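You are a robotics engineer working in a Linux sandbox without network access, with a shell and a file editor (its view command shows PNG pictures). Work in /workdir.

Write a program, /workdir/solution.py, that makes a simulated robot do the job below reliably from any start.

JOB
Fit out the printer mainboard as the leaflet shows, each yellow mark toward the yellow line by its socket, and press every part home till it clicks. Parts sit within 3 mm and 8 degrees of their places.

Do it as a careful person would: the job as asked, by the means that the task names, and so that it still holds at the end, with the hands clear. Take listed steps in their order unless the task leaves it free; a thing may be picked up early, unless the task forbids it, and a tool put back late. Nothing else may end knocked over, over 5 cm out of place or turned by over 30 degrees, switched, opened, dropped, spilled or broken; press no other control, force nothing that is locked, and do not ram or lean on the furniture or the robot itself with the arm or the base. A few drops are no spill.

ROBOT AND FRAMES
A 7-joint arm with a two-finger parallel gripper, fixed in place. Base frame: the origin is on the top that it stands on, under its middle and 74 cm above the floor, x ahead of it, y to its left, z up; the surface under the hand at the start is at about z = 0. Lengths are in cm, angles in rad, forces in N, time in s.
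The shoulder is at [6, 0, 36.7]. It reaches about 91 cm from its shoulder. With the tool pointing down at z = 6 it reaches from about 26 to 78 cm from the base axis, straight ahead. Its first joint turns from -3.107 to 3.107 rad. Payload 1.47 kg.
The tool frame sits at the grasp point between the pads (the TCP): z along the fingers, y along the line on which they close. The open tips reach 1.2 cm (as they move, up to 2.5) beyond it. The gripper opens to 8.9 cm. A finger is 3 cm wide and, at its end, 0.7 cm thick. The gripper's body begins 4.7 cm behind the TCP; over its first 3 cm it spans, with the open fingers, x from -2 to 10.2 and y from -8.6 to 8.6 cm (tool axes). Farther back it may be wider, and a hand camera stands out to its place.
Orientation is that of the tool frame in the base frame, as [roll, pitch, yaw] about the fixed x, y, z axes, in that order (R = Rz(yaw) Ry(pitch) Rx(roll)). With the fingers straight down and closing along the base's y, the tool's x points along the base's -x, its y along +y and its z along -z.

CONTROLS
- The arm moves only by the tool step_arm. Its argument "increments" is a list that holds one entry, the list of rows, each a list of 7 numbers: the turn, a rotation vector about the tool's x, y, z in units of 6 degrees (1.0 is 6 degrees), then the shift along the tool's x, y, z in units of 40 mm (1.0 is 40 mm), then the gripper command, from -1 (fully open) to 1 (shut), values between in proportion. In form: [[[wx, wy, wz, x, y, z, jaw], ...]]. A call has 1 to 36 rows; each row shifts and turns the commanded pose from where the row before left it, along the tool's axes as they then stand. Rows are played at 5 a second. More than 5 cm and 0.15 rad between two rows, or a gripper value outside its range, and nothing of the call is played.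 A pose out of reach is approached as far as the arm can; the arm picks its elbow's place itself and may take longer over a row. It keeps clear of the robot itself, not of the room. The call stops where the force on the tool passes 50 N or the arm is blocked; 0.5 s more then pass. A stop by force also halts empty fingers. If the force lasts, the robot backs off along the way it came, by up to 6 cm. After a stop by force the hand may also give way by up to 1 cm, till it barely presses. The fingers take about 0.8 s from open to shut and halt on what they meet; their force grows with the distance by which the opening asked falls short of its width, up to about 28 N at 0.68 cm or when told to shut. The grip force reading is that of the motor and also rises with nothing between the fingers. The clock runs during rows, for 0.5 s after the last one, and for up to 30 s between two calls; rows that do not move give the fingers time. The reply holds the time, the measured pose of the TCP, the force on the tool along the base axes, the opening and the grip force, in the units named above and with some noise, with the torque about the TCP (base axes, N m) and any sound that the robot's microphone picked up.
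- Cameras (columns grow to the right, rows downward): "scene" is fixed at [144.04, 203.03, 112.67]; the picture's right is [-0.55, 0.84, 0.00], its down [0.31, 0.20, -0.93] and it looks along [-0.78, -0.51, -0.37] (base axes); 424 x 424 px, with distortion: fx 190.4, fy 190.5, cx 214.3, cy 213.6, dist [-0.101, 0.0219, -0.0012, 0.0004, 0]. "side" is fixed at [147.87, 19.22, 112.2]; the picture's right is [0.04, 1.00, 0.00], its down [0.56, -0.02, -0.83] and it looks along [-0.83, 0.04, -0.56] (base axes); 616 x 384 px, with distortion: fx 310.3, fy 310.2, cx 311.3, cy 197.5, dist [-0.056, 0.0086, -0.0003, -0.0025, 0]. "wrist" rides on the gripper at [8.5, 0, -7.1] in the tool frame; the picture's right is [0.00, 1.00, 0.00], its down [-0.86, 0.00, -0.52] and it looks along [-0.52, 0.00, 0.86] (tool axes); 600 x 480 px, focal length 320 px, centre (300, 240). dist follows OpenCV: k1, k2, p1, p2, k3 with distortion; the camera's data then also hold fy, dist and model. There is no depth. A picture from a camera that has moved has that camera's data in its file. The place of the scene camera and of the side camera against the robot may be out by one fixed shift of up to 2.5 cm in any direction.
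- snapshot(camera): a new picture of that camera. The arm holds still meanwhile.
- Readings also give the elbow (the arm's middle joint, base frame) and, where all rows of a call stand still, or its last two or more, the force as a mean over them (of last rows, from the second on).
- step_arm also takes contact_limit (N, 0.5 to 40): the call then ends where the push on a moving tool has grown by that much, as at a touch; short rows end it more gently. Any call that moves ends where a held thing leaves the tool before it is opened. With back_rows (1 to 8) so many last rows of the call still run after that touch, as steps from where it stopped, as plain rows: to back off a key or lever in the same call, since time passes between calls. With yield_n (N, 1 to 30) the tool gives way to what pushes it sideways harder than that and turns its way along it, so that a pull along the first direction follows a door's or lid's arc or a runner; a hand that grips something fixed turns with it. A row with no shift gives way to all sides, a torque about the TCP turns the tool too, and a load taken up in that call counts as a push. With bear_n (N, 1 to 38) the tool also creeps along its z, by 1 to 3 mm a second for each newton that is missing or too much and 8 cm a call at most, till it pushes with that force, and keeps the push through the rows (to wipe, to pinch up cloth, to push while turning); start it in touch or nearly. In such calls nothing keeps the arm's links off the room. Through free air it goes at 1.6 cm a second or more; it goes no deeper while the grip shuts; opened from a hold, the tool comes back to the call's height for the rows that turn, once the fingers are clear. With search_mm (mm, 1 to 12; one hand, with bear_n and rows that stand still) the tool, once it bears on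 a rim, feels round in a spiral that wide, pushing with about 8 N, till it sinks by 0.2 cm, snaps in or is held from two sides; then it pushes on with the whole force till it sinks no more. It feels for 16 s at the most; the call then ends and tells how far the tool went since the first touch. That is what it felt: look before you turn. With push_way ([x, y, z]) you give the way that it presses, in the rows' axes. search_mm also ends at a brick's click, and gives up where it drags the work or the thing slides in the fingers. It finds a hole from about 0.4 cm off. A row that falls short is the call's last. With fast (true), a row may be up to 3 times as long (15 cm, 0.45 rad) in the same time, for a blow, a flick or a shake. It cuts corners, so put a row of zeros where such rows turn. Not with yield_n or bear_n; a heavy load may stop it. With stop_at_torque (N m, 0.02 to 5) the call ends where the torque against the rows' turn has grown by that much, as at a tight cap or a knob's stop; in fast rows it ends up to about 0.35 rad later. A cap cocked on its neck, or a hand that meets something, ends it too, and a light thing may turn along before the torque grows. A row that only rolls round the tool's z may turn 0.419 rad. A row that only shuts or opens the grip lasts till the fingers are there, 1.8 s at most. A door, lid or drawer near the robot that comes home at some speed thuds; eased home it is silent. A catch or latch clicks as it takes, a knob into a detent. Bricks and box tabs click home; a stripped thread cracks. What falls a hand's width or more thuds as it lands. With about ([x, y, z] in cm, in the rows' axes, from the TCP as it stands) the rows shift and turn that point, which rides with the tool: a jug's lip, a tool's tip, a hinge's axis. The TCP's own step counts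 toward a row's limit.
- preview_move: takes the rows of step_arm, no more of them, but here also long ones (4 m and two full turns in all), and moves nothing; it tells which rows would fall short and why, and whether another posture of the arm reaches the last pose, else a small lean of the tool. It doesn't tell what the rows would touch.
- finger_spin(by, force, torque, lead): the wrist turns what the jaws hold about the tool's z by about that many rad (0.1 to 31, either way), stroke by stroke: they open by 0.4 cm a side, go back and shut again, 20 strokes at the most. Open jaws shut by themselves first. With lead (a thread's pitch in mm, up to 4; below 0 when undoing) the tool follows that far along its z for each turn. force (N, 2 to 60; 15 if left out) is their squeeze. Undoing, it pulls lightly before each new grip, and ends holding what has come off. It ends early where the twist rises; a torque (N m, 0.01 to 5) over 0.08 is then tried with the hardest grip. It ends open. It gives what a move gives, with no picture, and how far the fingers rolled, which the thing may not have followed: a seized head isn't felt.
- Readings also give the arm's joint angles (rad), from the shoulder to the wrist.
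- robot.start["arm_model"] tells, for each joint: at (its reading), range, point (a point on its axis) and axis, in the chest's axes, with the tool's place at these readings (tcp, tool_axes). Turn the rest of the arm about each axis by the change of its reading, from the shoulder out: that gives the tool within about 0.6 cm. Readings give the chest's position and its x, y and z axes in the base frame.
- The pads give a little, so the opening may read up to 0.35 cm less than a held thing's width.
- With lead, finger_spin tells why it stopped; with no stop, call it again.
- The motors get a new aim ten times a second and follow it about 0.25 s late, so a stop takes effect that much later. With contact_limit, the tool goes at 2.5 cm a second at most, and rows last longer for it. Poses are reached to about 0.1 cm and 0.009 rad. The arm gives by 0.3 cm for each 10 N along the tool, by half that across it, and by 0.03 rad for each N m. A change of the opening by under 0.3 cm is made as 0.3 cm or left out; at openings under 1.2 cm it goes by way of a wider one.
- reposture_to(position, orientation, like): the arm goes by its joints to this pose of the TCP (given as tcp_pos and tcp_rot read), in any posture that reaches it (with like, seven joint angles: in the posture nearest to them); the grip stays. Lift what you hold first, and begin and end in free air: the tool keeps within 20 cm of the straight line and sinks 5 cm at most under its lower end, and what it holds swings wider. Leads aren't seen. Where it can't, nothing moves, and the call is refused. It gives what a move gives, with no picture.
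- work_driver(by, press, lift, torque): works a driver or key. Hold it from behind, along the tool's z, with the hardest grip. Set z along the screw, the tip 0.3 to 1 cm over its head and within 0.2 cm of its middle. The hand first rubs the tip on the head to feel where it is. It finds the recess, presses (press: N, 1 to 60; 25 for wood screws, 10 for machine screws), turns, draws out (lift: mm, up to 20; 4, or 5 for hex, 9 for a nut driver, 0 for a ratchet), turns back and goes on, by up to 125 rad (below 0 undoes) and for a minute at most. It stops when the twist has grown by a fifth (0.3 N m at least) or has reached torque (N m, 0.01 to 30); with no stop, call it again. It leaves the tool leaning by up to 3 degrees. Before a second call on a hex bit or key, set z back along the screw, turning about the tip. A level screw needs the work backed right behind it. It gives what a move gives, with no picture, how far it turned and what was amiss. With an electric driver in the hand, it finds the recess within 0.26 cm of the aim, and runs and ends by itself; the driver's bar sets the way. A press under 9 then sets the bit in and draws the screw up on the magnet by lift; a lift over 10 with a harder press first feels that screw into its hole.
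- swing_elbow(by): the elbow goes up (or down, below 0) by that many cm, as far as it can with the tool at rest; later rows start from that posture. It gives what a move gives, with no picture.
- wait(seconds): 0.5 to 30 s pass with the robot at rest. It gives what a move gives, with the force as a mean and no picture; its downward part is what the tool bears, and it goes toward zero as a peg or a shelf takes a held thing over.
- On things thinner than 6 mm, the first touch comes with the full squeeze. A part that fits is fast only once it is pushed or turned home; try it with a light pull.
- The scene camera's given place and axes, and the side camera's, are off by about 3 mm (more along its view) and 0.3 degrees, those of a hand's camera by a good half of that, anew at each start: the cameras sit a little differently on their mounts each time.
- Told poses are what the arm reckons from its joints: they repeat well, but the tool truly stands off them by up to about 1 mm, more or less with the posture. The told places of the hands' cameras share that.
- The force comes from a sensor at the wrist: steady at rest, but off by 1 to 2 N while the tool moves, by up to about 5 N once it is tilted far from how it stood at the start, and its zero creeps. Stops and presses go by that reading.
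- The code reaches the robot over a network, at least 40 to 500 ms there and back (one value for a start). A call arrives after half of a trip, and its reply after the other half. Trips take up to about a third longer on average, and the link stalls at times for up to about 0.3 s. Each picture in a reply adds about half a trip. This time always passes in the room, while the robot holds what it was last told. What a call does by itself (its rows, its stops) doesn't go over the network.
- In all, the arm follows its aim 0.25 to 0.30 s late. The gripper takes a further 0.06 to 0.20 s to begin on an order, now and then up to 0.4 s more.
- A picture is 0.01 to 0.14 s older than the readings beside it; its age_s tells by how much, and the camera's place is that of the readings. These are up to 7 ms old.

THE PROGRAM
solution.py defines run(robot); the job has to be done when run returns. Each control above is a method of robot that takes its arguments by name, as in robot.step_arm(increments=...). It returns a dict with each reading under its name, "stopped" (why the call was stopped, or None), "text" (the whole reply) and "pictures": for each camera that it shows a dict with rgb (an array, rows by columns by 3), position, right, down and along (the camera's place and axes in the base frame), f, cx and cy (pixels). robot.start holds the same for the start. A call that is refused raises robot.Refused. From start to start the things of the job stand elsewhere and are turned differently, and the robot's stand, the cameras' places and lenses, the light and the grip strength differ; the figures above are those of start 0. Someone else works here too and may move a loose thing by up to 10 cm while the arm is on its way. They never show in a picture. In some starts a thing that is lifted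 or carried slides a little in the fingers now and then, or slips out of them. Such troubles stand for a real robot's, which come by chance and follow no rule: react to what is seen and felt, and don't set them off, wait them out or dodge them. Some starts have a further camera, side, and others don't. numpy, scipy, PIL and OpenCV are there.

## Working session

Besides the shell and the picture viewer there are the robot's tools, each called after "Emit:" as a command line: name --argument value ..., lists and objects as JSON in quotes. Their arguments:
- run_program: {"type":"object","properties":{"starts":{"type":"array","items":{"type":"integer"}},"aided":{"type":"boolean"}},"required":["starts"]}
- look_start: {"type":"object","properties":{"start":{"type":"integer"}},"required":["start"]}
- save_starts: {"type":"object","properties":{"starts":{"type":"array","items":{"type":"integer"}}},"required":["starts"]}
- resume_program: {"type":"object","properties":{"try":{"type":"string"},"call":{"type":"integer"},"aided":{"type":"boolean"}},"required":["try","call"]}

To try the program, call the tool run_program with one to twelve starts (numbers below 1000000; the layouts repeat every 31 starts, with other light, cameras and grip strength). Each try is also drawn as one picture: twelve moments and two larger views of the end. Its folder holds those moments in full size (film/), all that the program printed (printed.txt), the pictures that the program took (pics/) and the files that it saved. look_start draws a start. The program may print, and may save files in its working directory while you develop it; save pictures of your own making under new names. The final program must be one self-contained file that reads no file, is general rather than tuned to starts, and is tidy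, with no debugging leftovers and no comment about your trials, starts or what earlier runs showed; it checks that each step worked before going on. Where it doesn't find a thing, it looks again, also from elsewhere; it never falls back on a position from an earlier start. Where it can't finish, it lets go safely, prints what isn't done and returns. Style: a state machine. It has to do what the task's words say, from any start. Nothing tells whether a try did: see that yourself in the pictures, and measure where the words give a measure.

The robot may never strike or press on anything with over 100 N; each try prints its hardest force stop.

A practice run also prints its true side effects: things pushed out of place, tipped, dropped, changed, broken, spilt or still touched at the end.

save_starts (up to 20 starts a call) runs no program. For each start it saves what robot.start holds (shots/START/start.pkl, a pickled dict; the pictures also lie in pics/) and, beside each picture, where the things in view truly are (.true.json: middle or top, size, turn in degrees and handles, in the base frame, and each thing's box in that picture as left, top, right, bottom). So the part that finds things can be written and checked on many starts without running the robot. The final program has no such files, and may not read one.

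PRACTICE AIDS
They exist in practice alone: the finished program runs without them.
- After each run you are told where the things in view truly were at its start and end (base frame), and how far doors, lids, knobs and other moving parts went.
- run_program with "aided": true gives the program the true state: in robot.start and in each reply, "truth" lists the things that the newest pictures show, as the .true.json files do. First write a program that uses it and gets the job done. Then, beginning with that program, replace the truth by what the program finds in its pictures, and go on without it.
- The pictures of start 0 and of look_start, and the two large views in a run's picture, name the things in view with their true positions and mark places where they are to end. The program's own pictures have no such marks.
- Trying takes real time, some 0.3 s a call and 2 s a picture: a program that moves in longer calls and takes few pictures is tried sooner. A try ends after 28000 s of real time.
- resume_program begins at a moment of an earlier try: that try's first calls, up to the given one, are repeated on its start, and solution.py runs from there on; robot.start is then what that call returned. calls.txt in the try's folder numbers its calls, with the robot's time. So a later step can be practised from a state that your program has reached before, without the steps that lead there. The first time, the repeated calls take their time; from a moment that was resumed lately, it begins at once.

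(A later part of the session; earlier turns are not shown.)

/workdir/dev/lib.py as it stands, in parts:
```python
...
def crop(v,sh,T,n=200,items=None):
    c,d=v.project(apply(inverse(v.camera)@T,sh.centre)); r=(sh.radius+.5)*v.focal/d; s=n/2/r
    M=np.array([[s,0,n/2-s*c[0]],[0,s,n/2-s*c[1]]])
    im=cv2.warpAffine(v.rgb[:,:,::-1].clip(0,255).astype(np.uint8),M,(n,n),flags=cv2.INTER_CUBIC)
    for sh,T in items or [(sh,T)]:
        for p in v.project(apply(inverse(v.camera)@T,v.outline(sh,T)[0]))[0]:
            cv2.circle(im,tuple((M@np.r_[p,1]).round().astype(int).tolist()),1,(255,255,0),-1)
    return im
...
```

Emit:
run_program --starts '[799986,799987,799989,799991,799993,799995,799997,799999,800001,800003,800005,800012]'

```text
start 799986: the program ran to its end; ended at 726 s after 456 calls; force stops 0; side effects: none; picture: runs/033_start799986/film.png
truly, at the start (base frame, cm): stepper driver middle [30.0, -32.5, 2.9], turned -180.0 degrees; stepper driver middle [24.2, -32.5, 2.9], turned -180.0 degrees; stepper driver middle [24.2, -25.5, 2.9], turned 90.0 degrees; plug-in relay middle [67.8, -32.5, 3.0], turned -180.0 degrees; red fuse middle [67.8, -18.5, 2.8], turned -180.0 degrees; blue fuse middle [67.8, -25.5, 2.8], turned -90.0 degrees; purple processor module middle [62.0, -29.4, 2.7], turned -90.0 degrees; teal radio module middle [30.0, -25.5, 2.6], turned -180.0 degrees; green terminal plug middle [73.6, -32.5, 3.0], turned -180.0 degrees; green terminal plug middle [73.6, -25.5, 3.0], turned -90.0 degrees; green terminal plug middle [73.6, -18.4, 3.0], turned -180.0 degrees; screen module middle [27.0, -18.5, 2.6], turned -180.0 degrees; mainboard leaflet middle [42.1, -49.8, 13.3], turned 177.0 degrees; printer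 mainboard middle [46.0, -24.0, 2.8], turned -180.0 degrees; mainboard kit board middle [46.0, -25.5, 1.3], turned -180.0 degrees
truly, at the end (base frame, cm): stepper driver middle [40.0, -28.6, 3.9], turned -180.0 degrees; stepper driver middle [42.8, -28.6, 3.9], turned 180.0 degrees; stepper driver middle [37.2, -28.6, 3.9], turned -180.0 degrees; stepper driver middle [48.4, -28.6, 3.9], turned 180.0 degrees; stepper driver middle [45.6, -28.6, 3.9], turned -180.0 degrees; plug-in relay middle [51.8, -28.5, 3.9], turned 180.0 degrees; red fuse middle [51.8, -24.1, 3.7], turned -180.0 degrees; blue fuse middle [51.8, -19.6, 3.7], turned -180.0 degrees; purple processor module middle [45.9, -24.0, 3.7], turned -180.0 degrees; teal radio module middle [38.6, -24.0, 3.6], turned 180.0 degrees; green terminal plug middle [55.4, -24.0, 3.9], turned 180.0 degrees; green terminal plug middle [55.4, -19.6, 3.9], turned 180.0 degrees; green terminal plug middle [55.4, -28.5, 3.9], turned -180.0 degrees; screen module middle [45.2, -19.4, 3.6], turned 180.0 degrees; menu wheel middle [38.2, -19.6, 4.0], turned -105.0 degrees; printer mainboard middle [46.0, -24.0, 2.8], turned 180.0 degrees
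truly, parts that move: brown mailer front wall turns from 90 (shut) to 0 (open) degrees: 0 at the start, 0 to 0 on the way, 0 at the end; brown mailer left inner wall turns from 90 (shut) to 0 (open) degrees: 0 at the start, 0 to 0 on the way, 0 at the end
All parts are pressed home.

start 799987: the program ran to its end; ended at 699 s after 466 calls; force stops 0; side effects: none; picture: runs/033_start799987/film.png
truly, at the start (base frame, cm): stepper driver middle [30.0, -37.5, 2.9], turned -180.0 degrees; stepper driver middle [24.2, -37.5, 2.9], turned -180.0 degrees; stepper driver middle [18.4, -37.5, 2.9], turned -90.0 degrees; stepper driver middle [24.2, -30.5, 2.9], turned 90.0 degrees; stepper driver middle [18.4, -30.5, 2.9], turned -180.0 degrees; plug-in relay middle [67.8, -37.5, 3.0], turned -180.0 degrees; red fuse middle [67.8, -23.5, 2.8], turned -180.0 degrees; blue fuse middle [67.8, -30.5, 2.8], turned -90.0 degrees; purple processor module middle [62.0, -34.4, 2.7], turned -90.0 degrees; teal radio module middle [30.0, -30.5, 2.6], turned -180.0 degrees; green terminal plug middle [73.6, -37.5, 3.0], turned -180.0 degrees; green terminal plug middle [73.6, -30.5, 3.0], turned -90.0 degrees; green terminal plug middle [73.6, -23.4, 3.0], turned -180.0 degrees; screen module middle [27.0, -23.5, 2.6], turned -180.0 degrees; printer mainboard middle [46.0, -29.0, 2.8], turned -180.0 degrees; mainboard kit board middle [46.0, -30.5, 1.3], turned -180.0 degrees
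truly, at the end (base frame, cm): stepper driver middle [37.2, -33.6, 3.9], turned 179.0 degrees; stepper driver middle [42.8, -33.6, 3.9], turned 180.0 degrees; stepper driver middle [40.0, -33.6, 3.9], turned 180.0 degrees; stepper driver middle [48.4, -33.6, 3.9], turned 180.0 degrees; stepper driver middle [45.6, -33.6, 3.9], turned 180.0 degrees; plug-in relay middle [51.8, -33.4, 3.9], turned 180.0 degrees; red fuse middle [51.9, -29.0, 3.7], turned 180.0 degrees; blue fuse middle [51.9, -24.6, 3.7], turned 179.0 degrees; purple processor module middle [45.9, -29.0, 3.7], turned 180.0 degrees; teal radio module middle [38.7, -29.0, 3.6], turned 180.0 degrees; green terminal plug middle [55.5, -29.1, 4.0], turned -180.0 degrees; green terminal plug middle [55.5, -24.6, 3.9], turned 180.0 degrees; green terminal plug middle [55.4, -33.5, 3.9], turned -180.0 degrees; screen module middle [45.3, -24.4, 3.6], turned 179.0 degrees; menu wheel middle [38.3, -24.6, 4.0], turned -34.0 degrees; printer mainboard middle [46.1, -29.0, 2.8], turned 180.0 degrees
truly, parts that move: brown mailer right inner wall turns from 90 (shut) to 0 (open) degrees: 0 at the start, 0 to 0 on the way, 0 at the end; brown mailer right outer wall turns from 90 (shut) to 0 (open) degrees: -0 at the start, -0 to -0 on the way, -0 at the end; brown mailer back wall turns from 90 (shut) to 0 (open) degrees: -0 at the start, -0 to -0 on the way, -0 at the end; brown mailer front wall turns from 90 (shut) to 0 (open) degrees: 0 at the start, 0 to 0 on the way, 0 at the end; brown mailer left outer wall turns from 90 (shut) to 0 (open) degrees: -0 at the start, -0 to -0 on the way, -0 at the end
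All parts are pressed home.

start 799989: the program ran to its end; ended at 617 s after 450 calls; force stops 0; side effects: none; picture: runs/033_start799989/film.png
truly, at the start (base frame, cm): plug-in relay middle [62.8, -37.5, 3.0], turned -180.0 degrees; red fuse middle [62.8, -23.5, 2.8], turned -180.0 degrees; blue fuse middle [62.8, -30.5, 2.8], turned -90.0 degrees; purple processor module middle [57.0, -34.4, 2.7], turned -90.0 degrees; green terminal plug middle [68.6, -37.5, 3.0], turned -180.0 degrees; green terminal plug middle [68.6, -30.5, 3.0], turned -90.0 degrees; green terminal plug middle [68.6, -23.4, 3.0], turned -180.0 degrees; screen module middle [22.0, -23.5, 2.6], turned -180.0 degrees; printer mainboard middle [41.0, -29.0, 2.8], turned -180.0 degrees; mainboard kit board middle [41.0, -30.5, 1.3], turned -180.0 degrees
truly, at the end (base frame, cm): stepper driver middle [40.6, -33.6, 3.9], turned 180.0 degrees; stepper driver middle [43.4, -33.6, 3.9], turned -180.0 degrees; stepper driver middle [37.8, -33.6, 3.9], turned -180.0 degrees; stepper driver middle [35.0, -33.6, 3.9], turned 180.0 degrees; stepper driver middle [32.2, -33.6, 3.9], turned -180.0 degrees; plug-in relay middle [46.8, -33.4, 3.9], turned -180.0 degrees; red fuse middle [46.8, -29.0, 3.7], turned -180.0 degrees; blue fuse middle [46.8, -24.6, 3.7], turned -180.0 degrees; purple processor module middle [40.8, -29.0, 3.7], turned -180.0 degrees; teal radio module middle [33.6, -29.0, 3.6], turned -180.0 degrees; green terminal plug middle [50.4, -24.6, 3.9], turned -180.0 degrees; green terminal plug middle [50.4, -29.0, 3.9], turned -180.0 degrees; green terminal plug middle [50.4, -33.4, 3.9], turned -180.0 degrees; screen module middle [40.2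, -24.4, 3.6], turned 180.0 degrees; menu wheel middle [33.2, -24.6, 4.0], turned 50.0 degrees; printer mainboard middle [41.0, -29.0, 2.8], turned -180.0 degrees
truly, parts that move: brown mailer front wall turns from 90 (shut) to 0 (open) degrees: 0 at the start, 0 to 0 on the way, 0 at the end; brown mailer left inner wall turns from 90 (shut) to 0 (open) degrees: 0 at the start, 0 to 0 on the way, 0 at the end
All parts are pressed home.

start 799991: the program ran to its end; ended at 769 s after 521 calls; force stops 0; side effects: none; picture: runs/033_start799991/film.png
truly, at the start (base frame, cm): stepper driver middle [22.5, 60.0, 2.9], turned 90.0 degrees; stepper driver middle [29.5, 65.8, 2.9], turned 0.0 degrees; plug-in relay middle [22.5, 22.2, 3.0], turned 90.0 degrees; red fuse middle [36.5, 22.2, 2.8], turned 90.0 degrees; blue fuse middle [29.5, 22.2, 2.8], turned -180.0 degrees; purple processor module middle [25.5, 28.0, 2.7], turned 180.0 degrees; teal radio module middle [29.5, 60.0, 2.6], turned 90.0 degrees; green terminal plug middle [22.5, 16.4, 3.0], turned 90.0 degrees; green terminal plug middle [29.5, 16.4, 3.0], turned -180.0 degrees; green terminal plug middle [36.5, 16.4, 3.0], turned 90.0 degrees; screen module middle [36.5, 63.0, 2.6], turned 90.0 degrees; menu wheel middle [45.1, 58.7, 0.8], turned 167.0 degrees; printer mainboard middle [31.0, 44.0, 2.8], turned 90.0 degrees; mainboard kit board middle [29.5, 44.0, 1.3], turned 90.0 degrees; mainboard leaflet middle [6.0, 55.2, 13.3], turned 91.0 degrees
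truly, at the end (base frame, cm): stepper driver middle [26.4, 41.7, 3.9], turned 90.0 degrees; stepper driver middle [26.4, 44.5, 3.9], turned 90.0 degrees; stepper driver middle [26.4, 47.3, 3.9], turned 90.0 degrees; stepper driver middle [26.4, 52.9, 3.9], turned 90.0 degrees; stepper driver middle [26.4, 50.1, 3.9], turned 90.0 degrees; plug-in relay middle [26.6, 38.3, 3.9], turned 90.0 degrees; red fuse middle [31.0, 38.2, 3.7], turned 90.0 degrees; blue fuse middle [35.4, 38.2, 3.7], turned 90.0 degrees; purple processor module middle [31.0, 44.2, 3.7], turned 90.0 degrees; teal radio module middle [31.0, 51.4, 3.6], turned 90.0 degrees; green terminal plug middle [26.6, 34.7, 3.9], turned 90.0 degrees; green terminal plug middle [31.0, 34.6, 3.9], turned 90.0 degrees; green terminal plug middle [35.4, 34.6, 3.9], turned 90.0 degrees; screen module middle [35.6, 44.8, 3.6], turned 90.0 degrees; menu wheel middle [35.4, 51.8, 4.0], turned 135.0 degrees; printer mainboard middle [31.0, 44.0, 2.8], turned 90.0 degrees
truly, parts that move: brown mailer front wall turns from 90 (shut) to 0 (open) degrees: 0 at the start, 0 to 0 on the way, 0 at the end
All parts are pressed home.

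start 799993: the program ran to its end; ended at 846 s after 580 calls; force stops 1, the hardest at 50 N; side effects: none; picture: runs/033_start799993/film.png
truly, at the start (base frame, cm): plug-in relay middle [67.8, -32.5, 3.0], turned -180.0 degrees; red fuse middle [67.8, -18.5, 2.8], turned -180.0 degrees; blue fuse middle [67.8, -25.5, 2.8], turned -90.0 degrees; purple processor module middle [62.0, -29.4, 2.7], turned -90.0 degrees; green terminal plug middle [73.6, -32.5, 3.0], turned -180.0 degrees; green terminal plug middle [73.6, -25.5, 3.0], turned -90.0 degrees; screen module middle [27.0, -18.5, 2.6], turned -180.0 degrees; printer mainboard middle [46.0, -24.0, 2.8], turned -180.0 degrees; mainboard kit board middle [46.0, -25.5, 1.3], turned -180.0 degrees
truly, at the end (base frame, cm): stepper driver middle [40.1, -28.5, 3.9], turned -180.0 degrees; stepper driver middle [42.9, -28.5, 3.9], turned -180.0 degrees; stepper driver middle [37.3, -28.5, 3.9], turned -180.0 degrees; stepper driver middle [45.7, -28.5, 3.9], turned -180.0 degrees; stepper driver middle [48.5, -28.5, 3.9], turned -180.0 degrees; plug-in relay middle [51.9, -28.3, 3.9], turned -179.0 degrees; red fuse middle [51.9, -23.9, 3.7], turned -179.0 degrees; blue fuse middle [51.9, -19.5, 3.7], turned -180.0 degrees; purple processor module middle [45.9, -23.9, 3.7], turned -180.0 degrees; teal radio module middle [38.7, -23.9, 3.6], turned -180.0 degrees; green terminal plug middle [55.5, -23.9, 4.0], turned -179.0 degrees; green terminal plug middle [55.5, -19.5, 3.9], turned -180.0 degrees; green terminal plug middle [55.5, -28.3, 3.9], turned 180.0 degrees; screen module middle [45.3, -19.3, 3.6], turned -180.0 degrees; menu wheel middle [38.3, -19.5, 4.0], turned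 -88.0 degrees; printer mainboard middle [46.1, -23.9, 2.8], turned -180.0 degrees
truly, parts that move: brown mailer left inner wall turns from 90 (shut) to 0 (open) degrees: 0 at the start, 0 to 0 on the way, 0 at the end
The red fuse has slipped out of the fingers.
The terminal plug has slipped out of the fingers.
All parts are pressed home.

start 799995: the program ran to its end; ended at 663 s after 455 calls; force stops 1, the hardest at 50 N; side effects: none; picture: runs/033_start799995/film.png
truly, at the start (base frame, cm): stepper driver middle [58.3, 26.5, 2.9], turned 45.0 degrees; stepper driver middle [62.4, 30.6, 2.9], turned 45.0 degrees; stepper driver middle [66.5, 34.7, 2.9], turned 135.0 degrees; stepper driver middle [67.4, 25.7, 2.9], turned -45.0 degrees; stepper driver middle [71.5, 29.8, 2.9], turned 45.0 degrees; red fuse middle [41.5, -10.1, 2.8], turned 45.0 degrees; blue fuse middle [36.6, -5.1, 2.8], turned 135.0 degrees; purple processor module middle [37.9, 1.7, 2.7], turned 135.0 degrees; teal radio module middle [63.3, 21.6, 2.6], turned 45.0 degrees; green terminal plug middle [37.4, -14.2, 3.0], turned 45.0 degrees; screen module middle [70.3, 18.8, 2.6], turned 45.0 degrees; menu wheel middle [75.4, 14.9, 0.8], turned 114.0 degrees; printer mainboard middle [53.0, 9.2, 2.8], turned 45.0 degrees; mainboard kit board middle [52.0, 10.3, 1.3], turned 45.0 degrees; mainboard leaflet middle [33.9, 26.3, 13.3], turned 42.0 degrees
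truly, at the end (base frame, cm): stepper driver middle [48.0, 10.8, 3.9], turned 45.0 degrees; stepper driver middle [50.0, 12.7, 3.9], turned 45.0 degrees; stepper driver middle [52.0, 14.7, 3.9], turned 45.0 degrees; stepper driver middle [54.0, 16.7, 3.9], turned 45.0 degrees; stepper driver middle [56.0, 18.7, 3.9], turned 45.0 degrees; plug-in relay middle [45.8, 8.2, 3.9], turned 45.0 degrees; red fuse middle [48.9, 5.1, 3.7], turned 45.0 degrees; blue fuse middle [52.0, 2.0, 3.7], turned 45.0 degrees; purple processor module middle [53.1, 9.3, 3.7], turned 45.0 degrees; teal radio module middle [58.2, 14.4, 3.6], turned 45.0 degrees; green terminal plug middle [43.2, 5.7, 3.9], turned 45.0 degrees; green terminal plug middle [46.3, 2.6, 3.9], turned 45.0 degrees; green terminal plug middle [49.4, -0.5, 3.9], turned 45.0 degrees; screen module middle [56.8, 6.5, 3.6], turned 45.0 degrees; menu wheel middle [61.6, 11.6, 4.0], turned -171.0 degrees; printer mainboard middle [53.0, 9.2, 2.8], turned 45.0 degrees
truly, parts that move: brown mailer front wall turns from 90 (shut) to 0 (open) degrees: 0 at the start, 0 to 0 on the way, 0 at the end
All parts are pressed home.

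start 799997: the program ran to its end; ended at 678 s after 462 calls; force stops 0; side effects: none; picture: runs/033_start799997/film.png
truly, at the start (base frame, cm): stepper driver middle [71.6, -22.5, 2.9], turned 90.0 degrees; stepper driver middle [65.8, -29.5, 2.9], turned -90.0 degrees; stepper driver middle [71.6, -29.5, 2.9], turned 0.0 degrees; plug-in relay middle [22.2, -22.5, 3.0], turned 0.0 degrees; red fuse middle [22.2, -36.5, 2.8], turned 0.0 degrees; blue fuse middle [22.2, -29.5, 2.8], turned 90.0 degrees; purple processor module middle [28.0, -25.6, 2.7], turned 90.0 degrees; teal radio module middle [60.0, -29.5, 2.6], turned 0.0 degrees; green terminal plug middle [16.4, -22.5, 3.0], turned 0.0 degrees; green terminal plug middle [16.4, -29.5, 3.0], turned 90.0 degrees; green terminal plug middle [16.4, -36.5, 3.0], turned 0.0 degrees; screen module middle [63.0, -36.5, 2.6], turned 0.0 degrees; menu wheel middle [64.9, -45.6, 0.8], turned -61.0 degrees; printer mainboard middle [44.0, -31.0, 2.8], turned 0.0 degrees; mainboard kit board middle [44.0, -29.5, 1.3], turned 0.0 degrees
truly, at the end (base frame, cm): stepper driver middle [41.6, -26.5, 3.9], turned 0.0 degrees; stepper driver middle [44.4, -26.5, 3.9], turned 0.0 degrees; stepper driver middle [47.2, -26.5, 3.9], turned 0.0 degrees; stepper driver middle [50.0, -26.5, 3.9], turned 0.0 degrees; stepper driver middle [52.8, -26.5, 3.9], turned 0.0 degrees; plug-in relay middle [38.2, -26.7, 3.9], turned 0.0 degrees; red fuse middle [38.2, -31.1, 3.7], turned 0.0 degrees; blue fuse middle [38.2, -35.5, 3.7], turned 0.0 degrees; purple processor module middle [44.1, -31.1, 3.7], turned 0.0 degrees; teal radio module middle [51.4, -31.1, 3.6], turned 0.0 degrees; green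 terminal plug middle [34.6, -26.7, 3.9], turned 0.0 degrees; green terminal plug middle [34.6, -31.1, 4.0], turned 0.0 degrees; green terminal plug middle [34.6, -35.5, 3.9], turned 0.0 degrees; screen module middle [44.8, -35.7, 3.6], turned 0.0 degrees; menu wheel middle [51.8, -35.5, 4.0], turned -12.0 degrees; printer mainboard middle [44.0, -31.1, 2.8], turned 0.0 degrees
truly, parts that move: brown mailer front wall turns from 90 (shut) to 0 (open) degrees: 0 at the start, 0 to 0 on the way, 0 at the end
All parts are pressed home.

start 799999: the program ran to its end; ended at 1392 s after 723 calls; force stops 0; side effects: none; picture: runs/033_start799999/film.png
truly, at the start (base frame, cm): plug-in relay middle [62.8, -27.5, 3.0], turned -180.0 degrees; blue fuse middle [62.8, -20.5, 2.8], turned -90.0 degrees; purple processor module middle [57.0, -24.4, 2.7], turned -90.0 degrees; green terminal plug middle [68.6, -27.5, 3.0], turned -180.0 degrees; green terminal plug middle [68.6, -20.5, 3.0], turned -90.0 degrees; green terminal plug middle [68.6, -13.4, 3.0], turned -180.0 degrees; screen module middle [22.0, -13.5, 2.6], turned -180.0 degrees; mainboard leaflet middle [45.9, -45.1, 13.3], turned 177.0 degrees; printer mainboard middle [41.0, -19.0, 2.8], turned -180.0 degrees; mainboard kit board middle [41.0, -20.5, 1.3], turned -180.0 degrees
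truly, at the end (base frame, cm): stepper driver middle [32.2, -23.6, 3.9], turned -180.0 degrees; stepper driver middle [35.0, -23.6, 3.9], turned 180.0 degrees; stepper driver middle [37.8, -23.6, 3.9], turned -180.0 degrees; stepper driver middle [43.4, -23.6, 3.9], turned 180.0 degrees; stepper driver middle [40.6, -23.6, 3.9], turned -180.0 degrees; plug-in relay middle [46.8, -23.5, 3.9], turned 180.0 degrees; red fuse middle [46.8, -19.0, 3.8], turned -180.0 degrees; blue fuse middle [46.8, -14.7, 3.7], turned 0.0 degrees; purple processor module middle [40.8, -19.0, 3.7], turned 180.0 degrees; teal radio module middle [33.6, -19.0, 3.6], turned 180.0 degrees; green terminal plug middle [50.4, -19.1, 3.9], turned -180.0 degrees; green terminal plug middle [50.4, -14.6, 3.9], turned 180.0 degrees; green terminal plug middle [50.4, -23.5, 3.9], turned 180.0 degrees; screen module middle [40.2, -14.4, 3.6], turned 180.0 degrees; menu wheel middle [33.2, -14.6, 4.0], turned -49.0 degrees; printer mainboard middle [41.0, -19.0, 2.8], turned 180.0 degrees
The blue fuse has slipped out of the fingers.
All parts are pressed home.

start 800001: the program ran to its end; ended at 728 s after 519 calls; force stops 0; side effects: none; picture: runs/033_start800001/film.png
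truly, at the start (base frame, cm): plug-in relay middle [57.8, -32.5, 3.0], turned -180.0 degrees; red fuse middle [57.8, -18.5, 2.8], turned -180.0 degrees; blue fuse middle [57.8, -25.5, 2.8], turned -90.0 degrees; purple processor module middle [52.0, -29.4, 2.7], turned -90.0 degrees; green terminal plug middle [63.6, -32.5, 3.0], turned -180.0 degrees; green terminal plug middle [63.6, -25.5, 3.0], turned -90.0 degrees; green terminal plug middle [63.6, -18.4, 3.0], turned -180.0 degrees; printer mainboard middle [36.0, -24.0, 2.8], turned -180.0 degrees; mainboard kit board middle [36.0, -25.5, 1.3], turned -180.0 degrees; mainboard leaflet middle [34.2, -48.1, 13.3], turned -180.0 degrees
truly, at the end (base frame, cm): stepper driver middle [35.6, -28.6, 3.9], turned 180.0 degrees; stepper driver middle [38.4, -28.6, 3.9], turned 180.0 degrees; stepper driver middle [27.2, -28.6, 3.9], turned -180.0 degrees; stepper driver middle [32.8, -28.6, 3.9], turned 180.0 degrees; stepper driver middle [30.0, -28.6, 3.9], turned -180.0 degrees; plug-in relay middle [41.8, -28.5, 3.9], turned 180.0 degrees; red fuse middle [41.8, -24.1, 3.7], turned -180.0 degrees; blue fuse middle [41.8, -19.7, 3.7], turned -180.0 degrees; purple processor module middle [35.8, -24.0, 3.7], turned 180.0 degrees; teal radio module middle [28.6, -24.0, 3.6], turned 180.0 degrees; green terminal plug middle [45.4, -24.1, 3.9], turned -180.0 degrees; green terminal plug middle [45.4, -19.7, 3.9], turned -180.0 degrees; green terminal plug middle [45.4, -28.5, 3.9], turned -180.0 degrees; screen module middle [35.1, -19.4, 3.6], turned -180.0 degrees; menu wheel middle [28.2, -19.6, 4.0], turned -34.0 degrees; printer mainboard middle [36.0, -24.0, 2.8], turned 180.0 degrees
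truly, parts that move: brown mailer right front ear turns from 90 (shut) to 0 (open) degrees: -0 at the start, -0 to -0 on the way, -0 at the end; brown mailer front wall turns from 90 (shut) to 0 (open) degrees: 0 at the start, 0 to 0 on the way, 0 at the end; brown mailer left outer wall turns from 90 (shut) to 0 (open) degrees: -0 at the start, -0 to -0 on the way, -0 at the end; brown mailer left front ear turns from 90 (shut) to 0 (open) degrees: -0 at the start, -0 to -0 on the way, -0 at the end; brown mailer left inner wall turns from 90 (shut) to 0 (open) degrees: 0 at the start, 0 to 0 on the way, 0 at the end
All parts are pressed home.

start 800003: the program ran to its end; ended at 678 s after 447 calls; force stops 0; side effects: none; picture: runs/033_start800003/film.png
truly, at the start (base frame, cm): stepper driver middle [25.0, -32.5, 2.9], turned -180.0 degrees; stepper driver middle [19.2, -32.5, 2.9], turned -180.0 degrees; stepper driver middle [13.4, -32.5, 2.9], turned -90.0 degrees; stepper driver middle [19.2, -25.5, 2.9], turned 90.0 degrees; stepper driver middle [13.4, -25.5, 2.9], turned -180.0 degrees; plug-in relay middle [62.8, -32.5, 3.0], turned -180.0 degrees; blue fuse middle [62.8, -25.5, 2.8], turned -90.0 degrees; purple processor module middle [57.0, -29.4, 2.7], turned -90.0 degrees; teal radio module middle [25.0, -25.5, 2.6], turned -180.0 degrees; green terminal plug middle [68.6, -32.5, 3.0], turned -180.0 degrees; green terminal plug middle [68.6, -25.5, 3.0], turned -90.0 degrees; green terminal plug middle [68.6, -18.4, 3.0], turned -180.0 degrees; screen module middle [22.0, -18.5, 2.6], turned -180.0 degrees; menu wheel middle [18.4, -13.4, 0.8], turned -100.0 degrees; mainboard leaflet middle [39.4, -48.1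, 13.3], turned 180.0 degrees; printer mainboard middle [41.0, -24.0, 2.8], turned -180.0 degrees
truly, at the end (base frame, cm): stepper driver middle [35.0, -28.6, 3.9], turned 180.0 degrees; stepper driver middle [37.8, -28.6, 3.9], turned 180.0 degrees; stepper driver middle [32.2, -28.6, 3.9], turned 180.0 degrees; stepper driver middle [40.6, -28.6, 3.9], turned -180.0 degrees; stepper driver middle [43.4, -28.6, 3.9], turned 180.0 degrees; plug-in relay middle [46.8, -28.4, 3.9], turned 180.0 degrees; red fuse middle [46.8, -24.0, 3.7], turned 180.0 degrees; blue fuse middle [46.8, -19.6, 3.7], turned 180.0 degrees; purple processor module middle [40.9, -24.0, 3.7], turned 180.0 degrees; teal radio module middle [33.6, -24.0, 3.6], turned 180.0 degrees; green terminal plug middle [50.4, -24.1, 3.9], turned 180.0 degrees; green terminal plug middle [50.4, -19.7, 3.9], turned -180.0 degrees; green terminal plug middle [50.4, -28.5, 4.0], turned -180.0 degrees; screen module middle [40.2, -19.4, 3.6], turned 180.0 degrees; menu wheel middle [33.2, -19.6, 4.0], turned 144.0 degrees; printer mainboard middle [41.0, -24.0, 2.8], turned 180.0 degrees
truly, parts that move: brown mailer front wall turns from 90 (shut) to 0 (open) degrees: 0 at the start, 0 to 0 on the way, 0 at the end
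All parts are pressed home.

start 800005: the program ran to its end; ended at 683 s after 463 calls; force stops 0; side effects: none; picture: runs/033_start800005/film.png
truly, at the start (base frame, cm): stepper driver middle [67.4, 25.7, 2.9], turned -45.0 degrees; stepper driver middle [71.5, 29.8, 2.9], turned 45.0 degrees; plug-in relay middle [31.6, -0.2, 3.0], turned 45.0 degrees; red fuse middle [41.5, -10.1, 2.8], turned 45.0 degrees; blue fuse middle [36.6, -5.2, 2.8], turned 135.0 degrees; purple processor module middle [37.9, 1.7, 2.7], turned 135.0 degrees; teal radio module middle [63.3, 21.6, 2.6], turned 45.0 degrees; green terminal plug middle [27.5, -4.3, 3.0], turned 45.0 degrees; green terminal plug middle [32.5, -9.3, 3.0], turned 135.0 degrees; green terminal plug middle [37.4, -14.2, 3.0], turned 45.0 degrees; screen module middle [70.4, 18.7, 2.6], turned 45.0 degrees; menu wheel middle [76.8, 19.7, 2.2], turned 61.0 degrees; printer mainboard middle [53.0, 9.2, 2.8], turned 45.0 degrees; mainboard kit board middle [52.0, 10.3, 1.3], turned 45.0 degrees
truly, at the end (base frame, cm): stepper driver middle [50.1, 12.7, 3.9], turned 45.0 degrees; stepper driver middle [48.1, 10.7, 3.9], turned 45.0 degrees; stepper driver middle [52.1, 14.7, 3.9], turned 45.0 degrees; stepper driver middle [54.0, 16.7, 3.9], turned 45.0 degrees; stepper driver middle [56.0, 18.6, 3.9], turned 45.0 degrees; plug-in relay middle [45.9, 8.2, 3.9], turned 45.0 degrees; red fuse middle [49.0, 5.0, 3.7], turned 45.0 degrees; blue fuse middle [52.1, 1.9, 3.7], turned 45.0 degrees; purple processor module middle [53.2, 9.3, 3.7], turned 45.0 degrees; teal radio module middle [58.3, 14.4, 3.6], turned 45.0 degrees; green terminal plug middle [43.3, 5.6, 3.9],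 turned 45.0 degrees; green terminal plug middle [46.4, 2.5, 3.9], turned 45.0 degrees; green terminal plug middle [49.6, -0.6, 3.9], turned 45.0 degrees; screen module middle [56.9, 6.5, 3.6], turned 45.0 degrees; menu wheel middle [61.7, 11.6, 4.0], turned 91.0 degrees; printer mainboard middle [53.1, 9.2, 2.8], turned 45.0 degrees
truly, parts that move: brown mailer back wall turns from 90 (shut) to 0 (open) degrees: -0 at the start, -0 to -0 on the way, -0 at the end; brown mailer lid turns from 90 (shut) to 0 (open) degrees: -0 at the start, -0 to -0 on the way, -0 at the end; brown mailer front wall turns from 90 (shut) to 0 (open) degrees: 0 at the start, 0 to 0 on the way, 0 at the end
All parts are pressed home.

start 800012: the program ran to its end; ended at 756 s after 527 calls; force stops 0; side effects: none; picture: runs/033_start800012/film.png
truly, at the start (base frame, cm): stepper driver middle [30.0, -37.5, 2.9], turned -180.0 degrees; stepper driver middle [24.2, -37.5, 2.9], turned -180.0 degrees; stepper driver middle [18.4, -37.5, 2.9], turned -90.0 degrees; stepper driver middle [24.2, -30.5, 2.9], turned 90.0 degrees; stepper driver middle [18.4, -30.5, 2.9], turned -180.0 degrees; plug-in relay middle [67.8, -37.5, 3.0], turned -180.0 degrees; red fuse middle [67.8, -23.5, 2.8], turned -180.0 degrees; blue fuse middle [67.8, -30.5, 2.8], turned -90.0 degrees; purple processor module middle [62.0, -34.4, 2.7], turned -90.0 degrees; teal radio module middle [30.0, -30.5, 2.6], turned -180.0 degrees; green terminal plug middle [73.6, -37.5, 3.0], turned -180.0 degrees; green terminal plug middle [73.6, -30.5, 3.0], turned -90.0 degrees; green terminal plug middle [73.6, -23.4, 3.0], turned -180.0 degrees; screen module middle [27.0,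 -23.5, 2.6], turned -180.0 degrees; menu wheel middle [28.6, -14.7, 0.8], turned -49.0 degrees; printer mainboard middle [46.0, -29.0, 2.8], turned -180.0 degrees
truly, at the end (base frame, cm): stepper driver middle [37.2, -33.6, 3.9], turned 180.0 degrees; stepper driver middle [42.8, -33.6, 3.9], turned -180.0 degrees; stepper driver middle [40.0, -33.6, 3.9], turned 180.0 degrees; stepper driver middle [48.4, -33.6, 3.9], turned 180.0 degrees; stepper driver middle [45.6, -33.6, 3.9], turned 180.0 degrees; plug-in relay middle [51.8, -33.4, 3.9], turned 180.0 degrees; red fuse middle [51.8, -29.0, 3.7], turned -180.0 degrees; blue fuse middle [51.8, -24.6, 3.7], turned 180.0 degrees; purple processor module middle [45.9, -29.0, 3.7], turned 180.0 degrees; teal radio module middle [38.6, -29.0, 3.6], turned 180.0 degrees; green terminal plug middle [55.4, -24.6, 3.9], turned -180.0 degrees; green terminal plug middle [55.4, -29.0, 3.9], turned -180.0 degrees; green terminal plug middle [55.4, -33.5, 3.9], turned -180.0 degrees; screen module middle [45.2, -24.4, 3.6], turned 180.0 degrees; menu wheel middle [38.2, -24.6, 4.0], turned -35.0 degrees; printer mainboard middle [46.0, -29.0, 2.8], turned 180.0 degrees
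All parts are pressed home.
```

```bash
cd /workdir && md5sum solution.py && python3 - <<'E'
import glob
from PIL import Image, ImageDraw
s='033_start799999'
al=sorted(glob.glob(f'runs/{s}/pics/*wrist.png')); fs=al[28:-16]
n=len(fs); W,H,C=190,152,10; R=(n+C-1)//C
im=Image.new('RGB',(W*C,H*R+620))
for i,f in enumerate(fs):
    t=Image.open(f).convert('RGB').crop((170,110,430,318)).resize((W,H)); ImageDraw.Draw(t).text((2,2),f.split('/')[-1][:3],fill=(255,255,0)); im.paste(t,(W*(i%C),H*(i//C)))
for i,f in enumerate(al[-2:]):
    im.paste(Image.open(f).convert('RGB').crop((50,0,550,326)).resize((950,620),Image.LANCZOS),(950*i,H*R))
im.save('/tmp/sheet2.png'); print(n)
E
```

```text
f19b9942b0f0c967dbf330ab9c6a54b4  solution.py
52
```

View /tmp/sheet2.png

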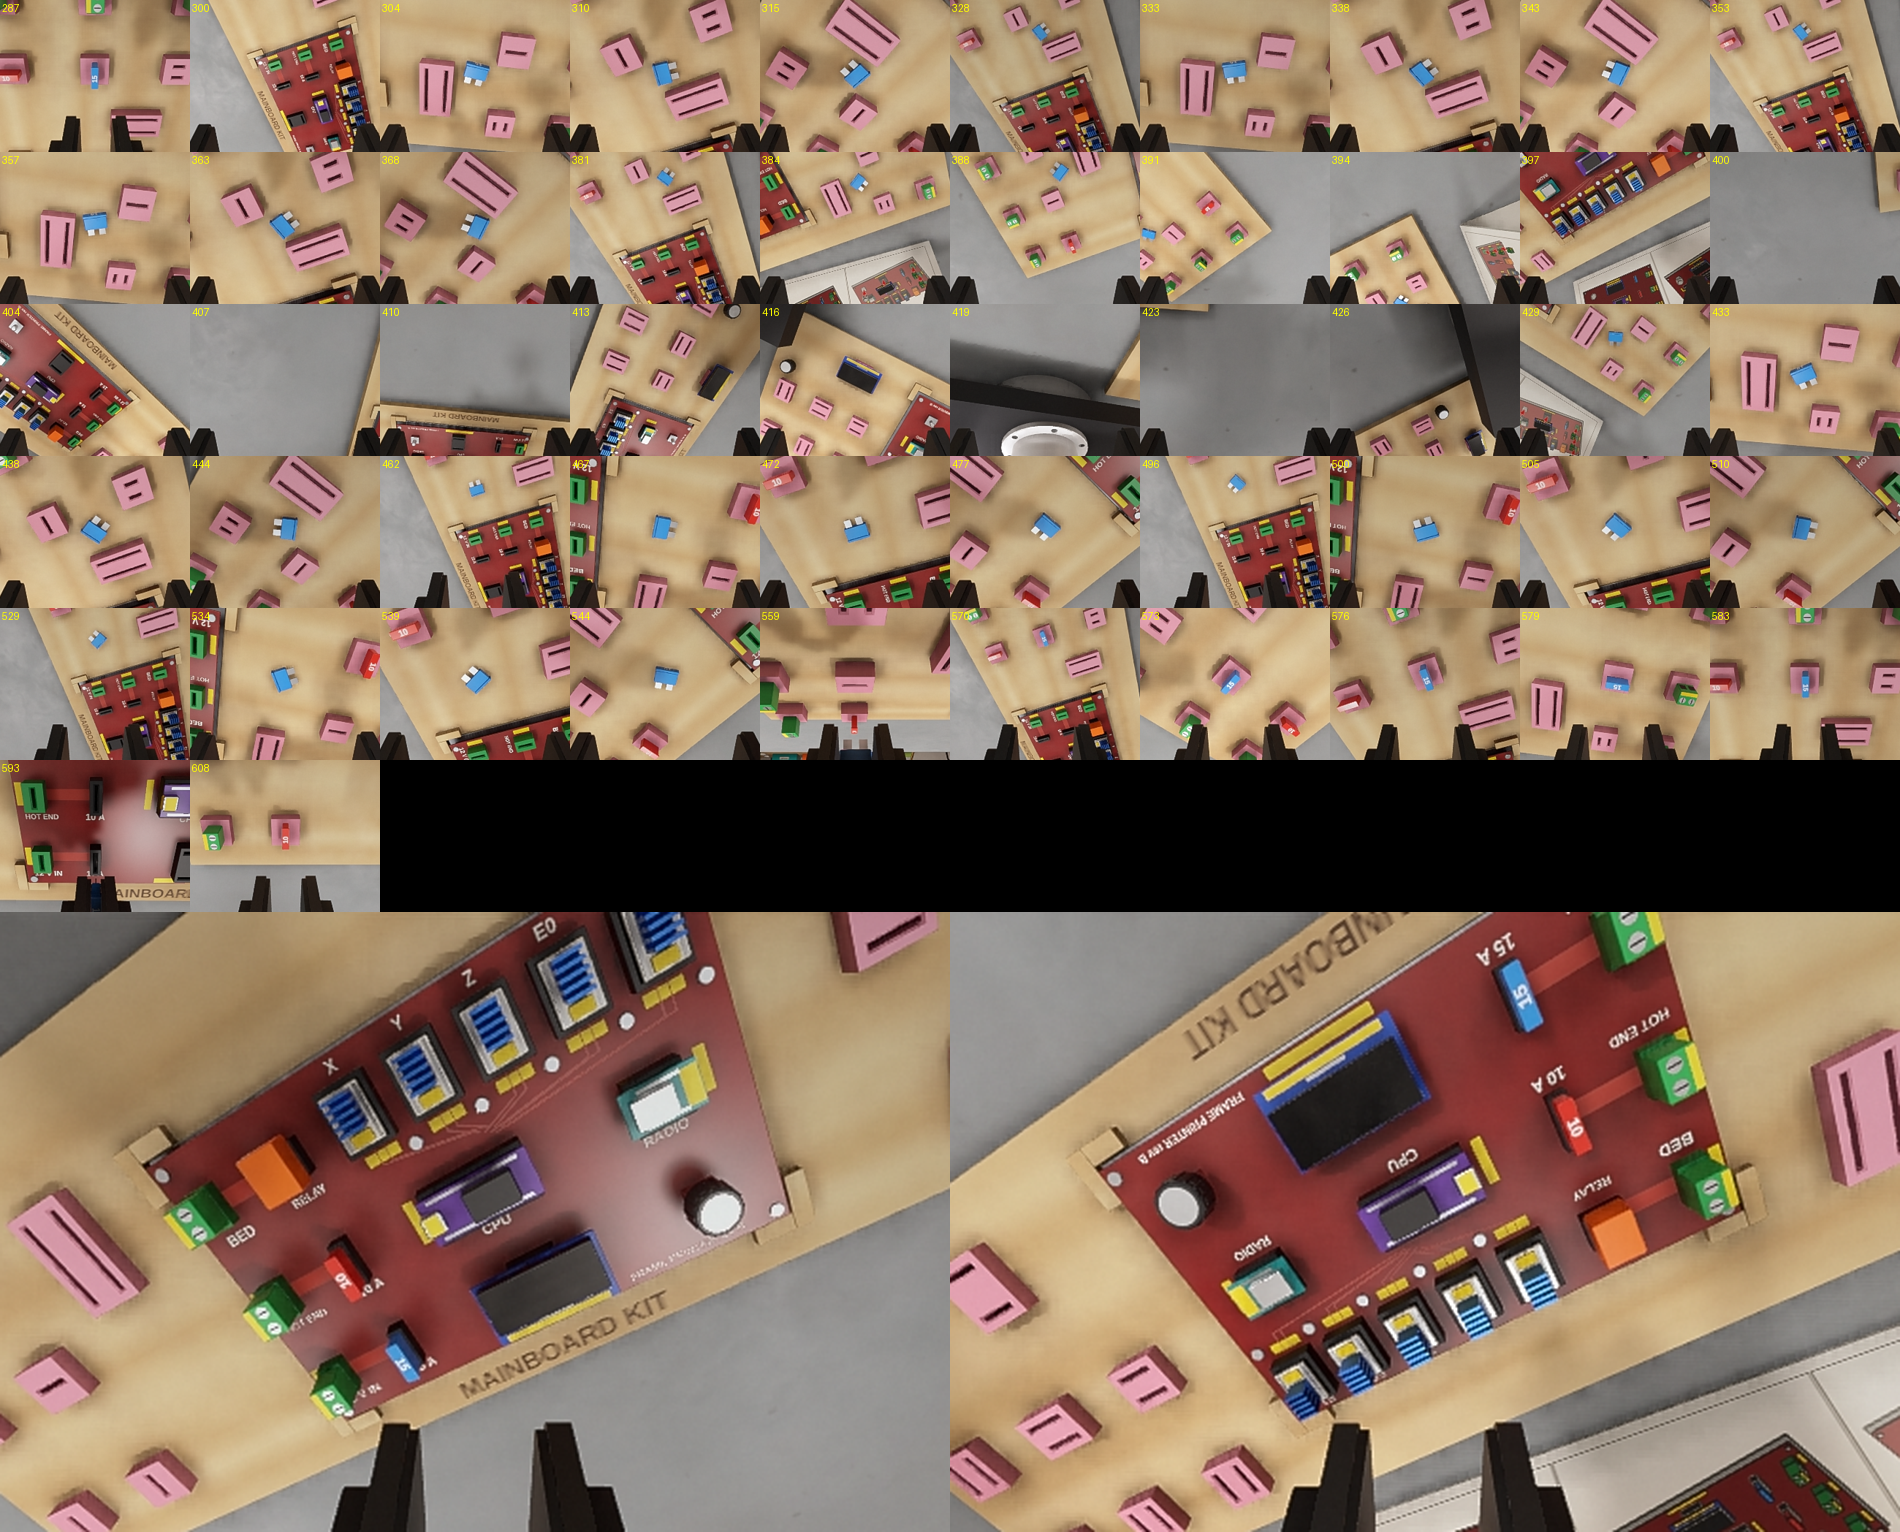

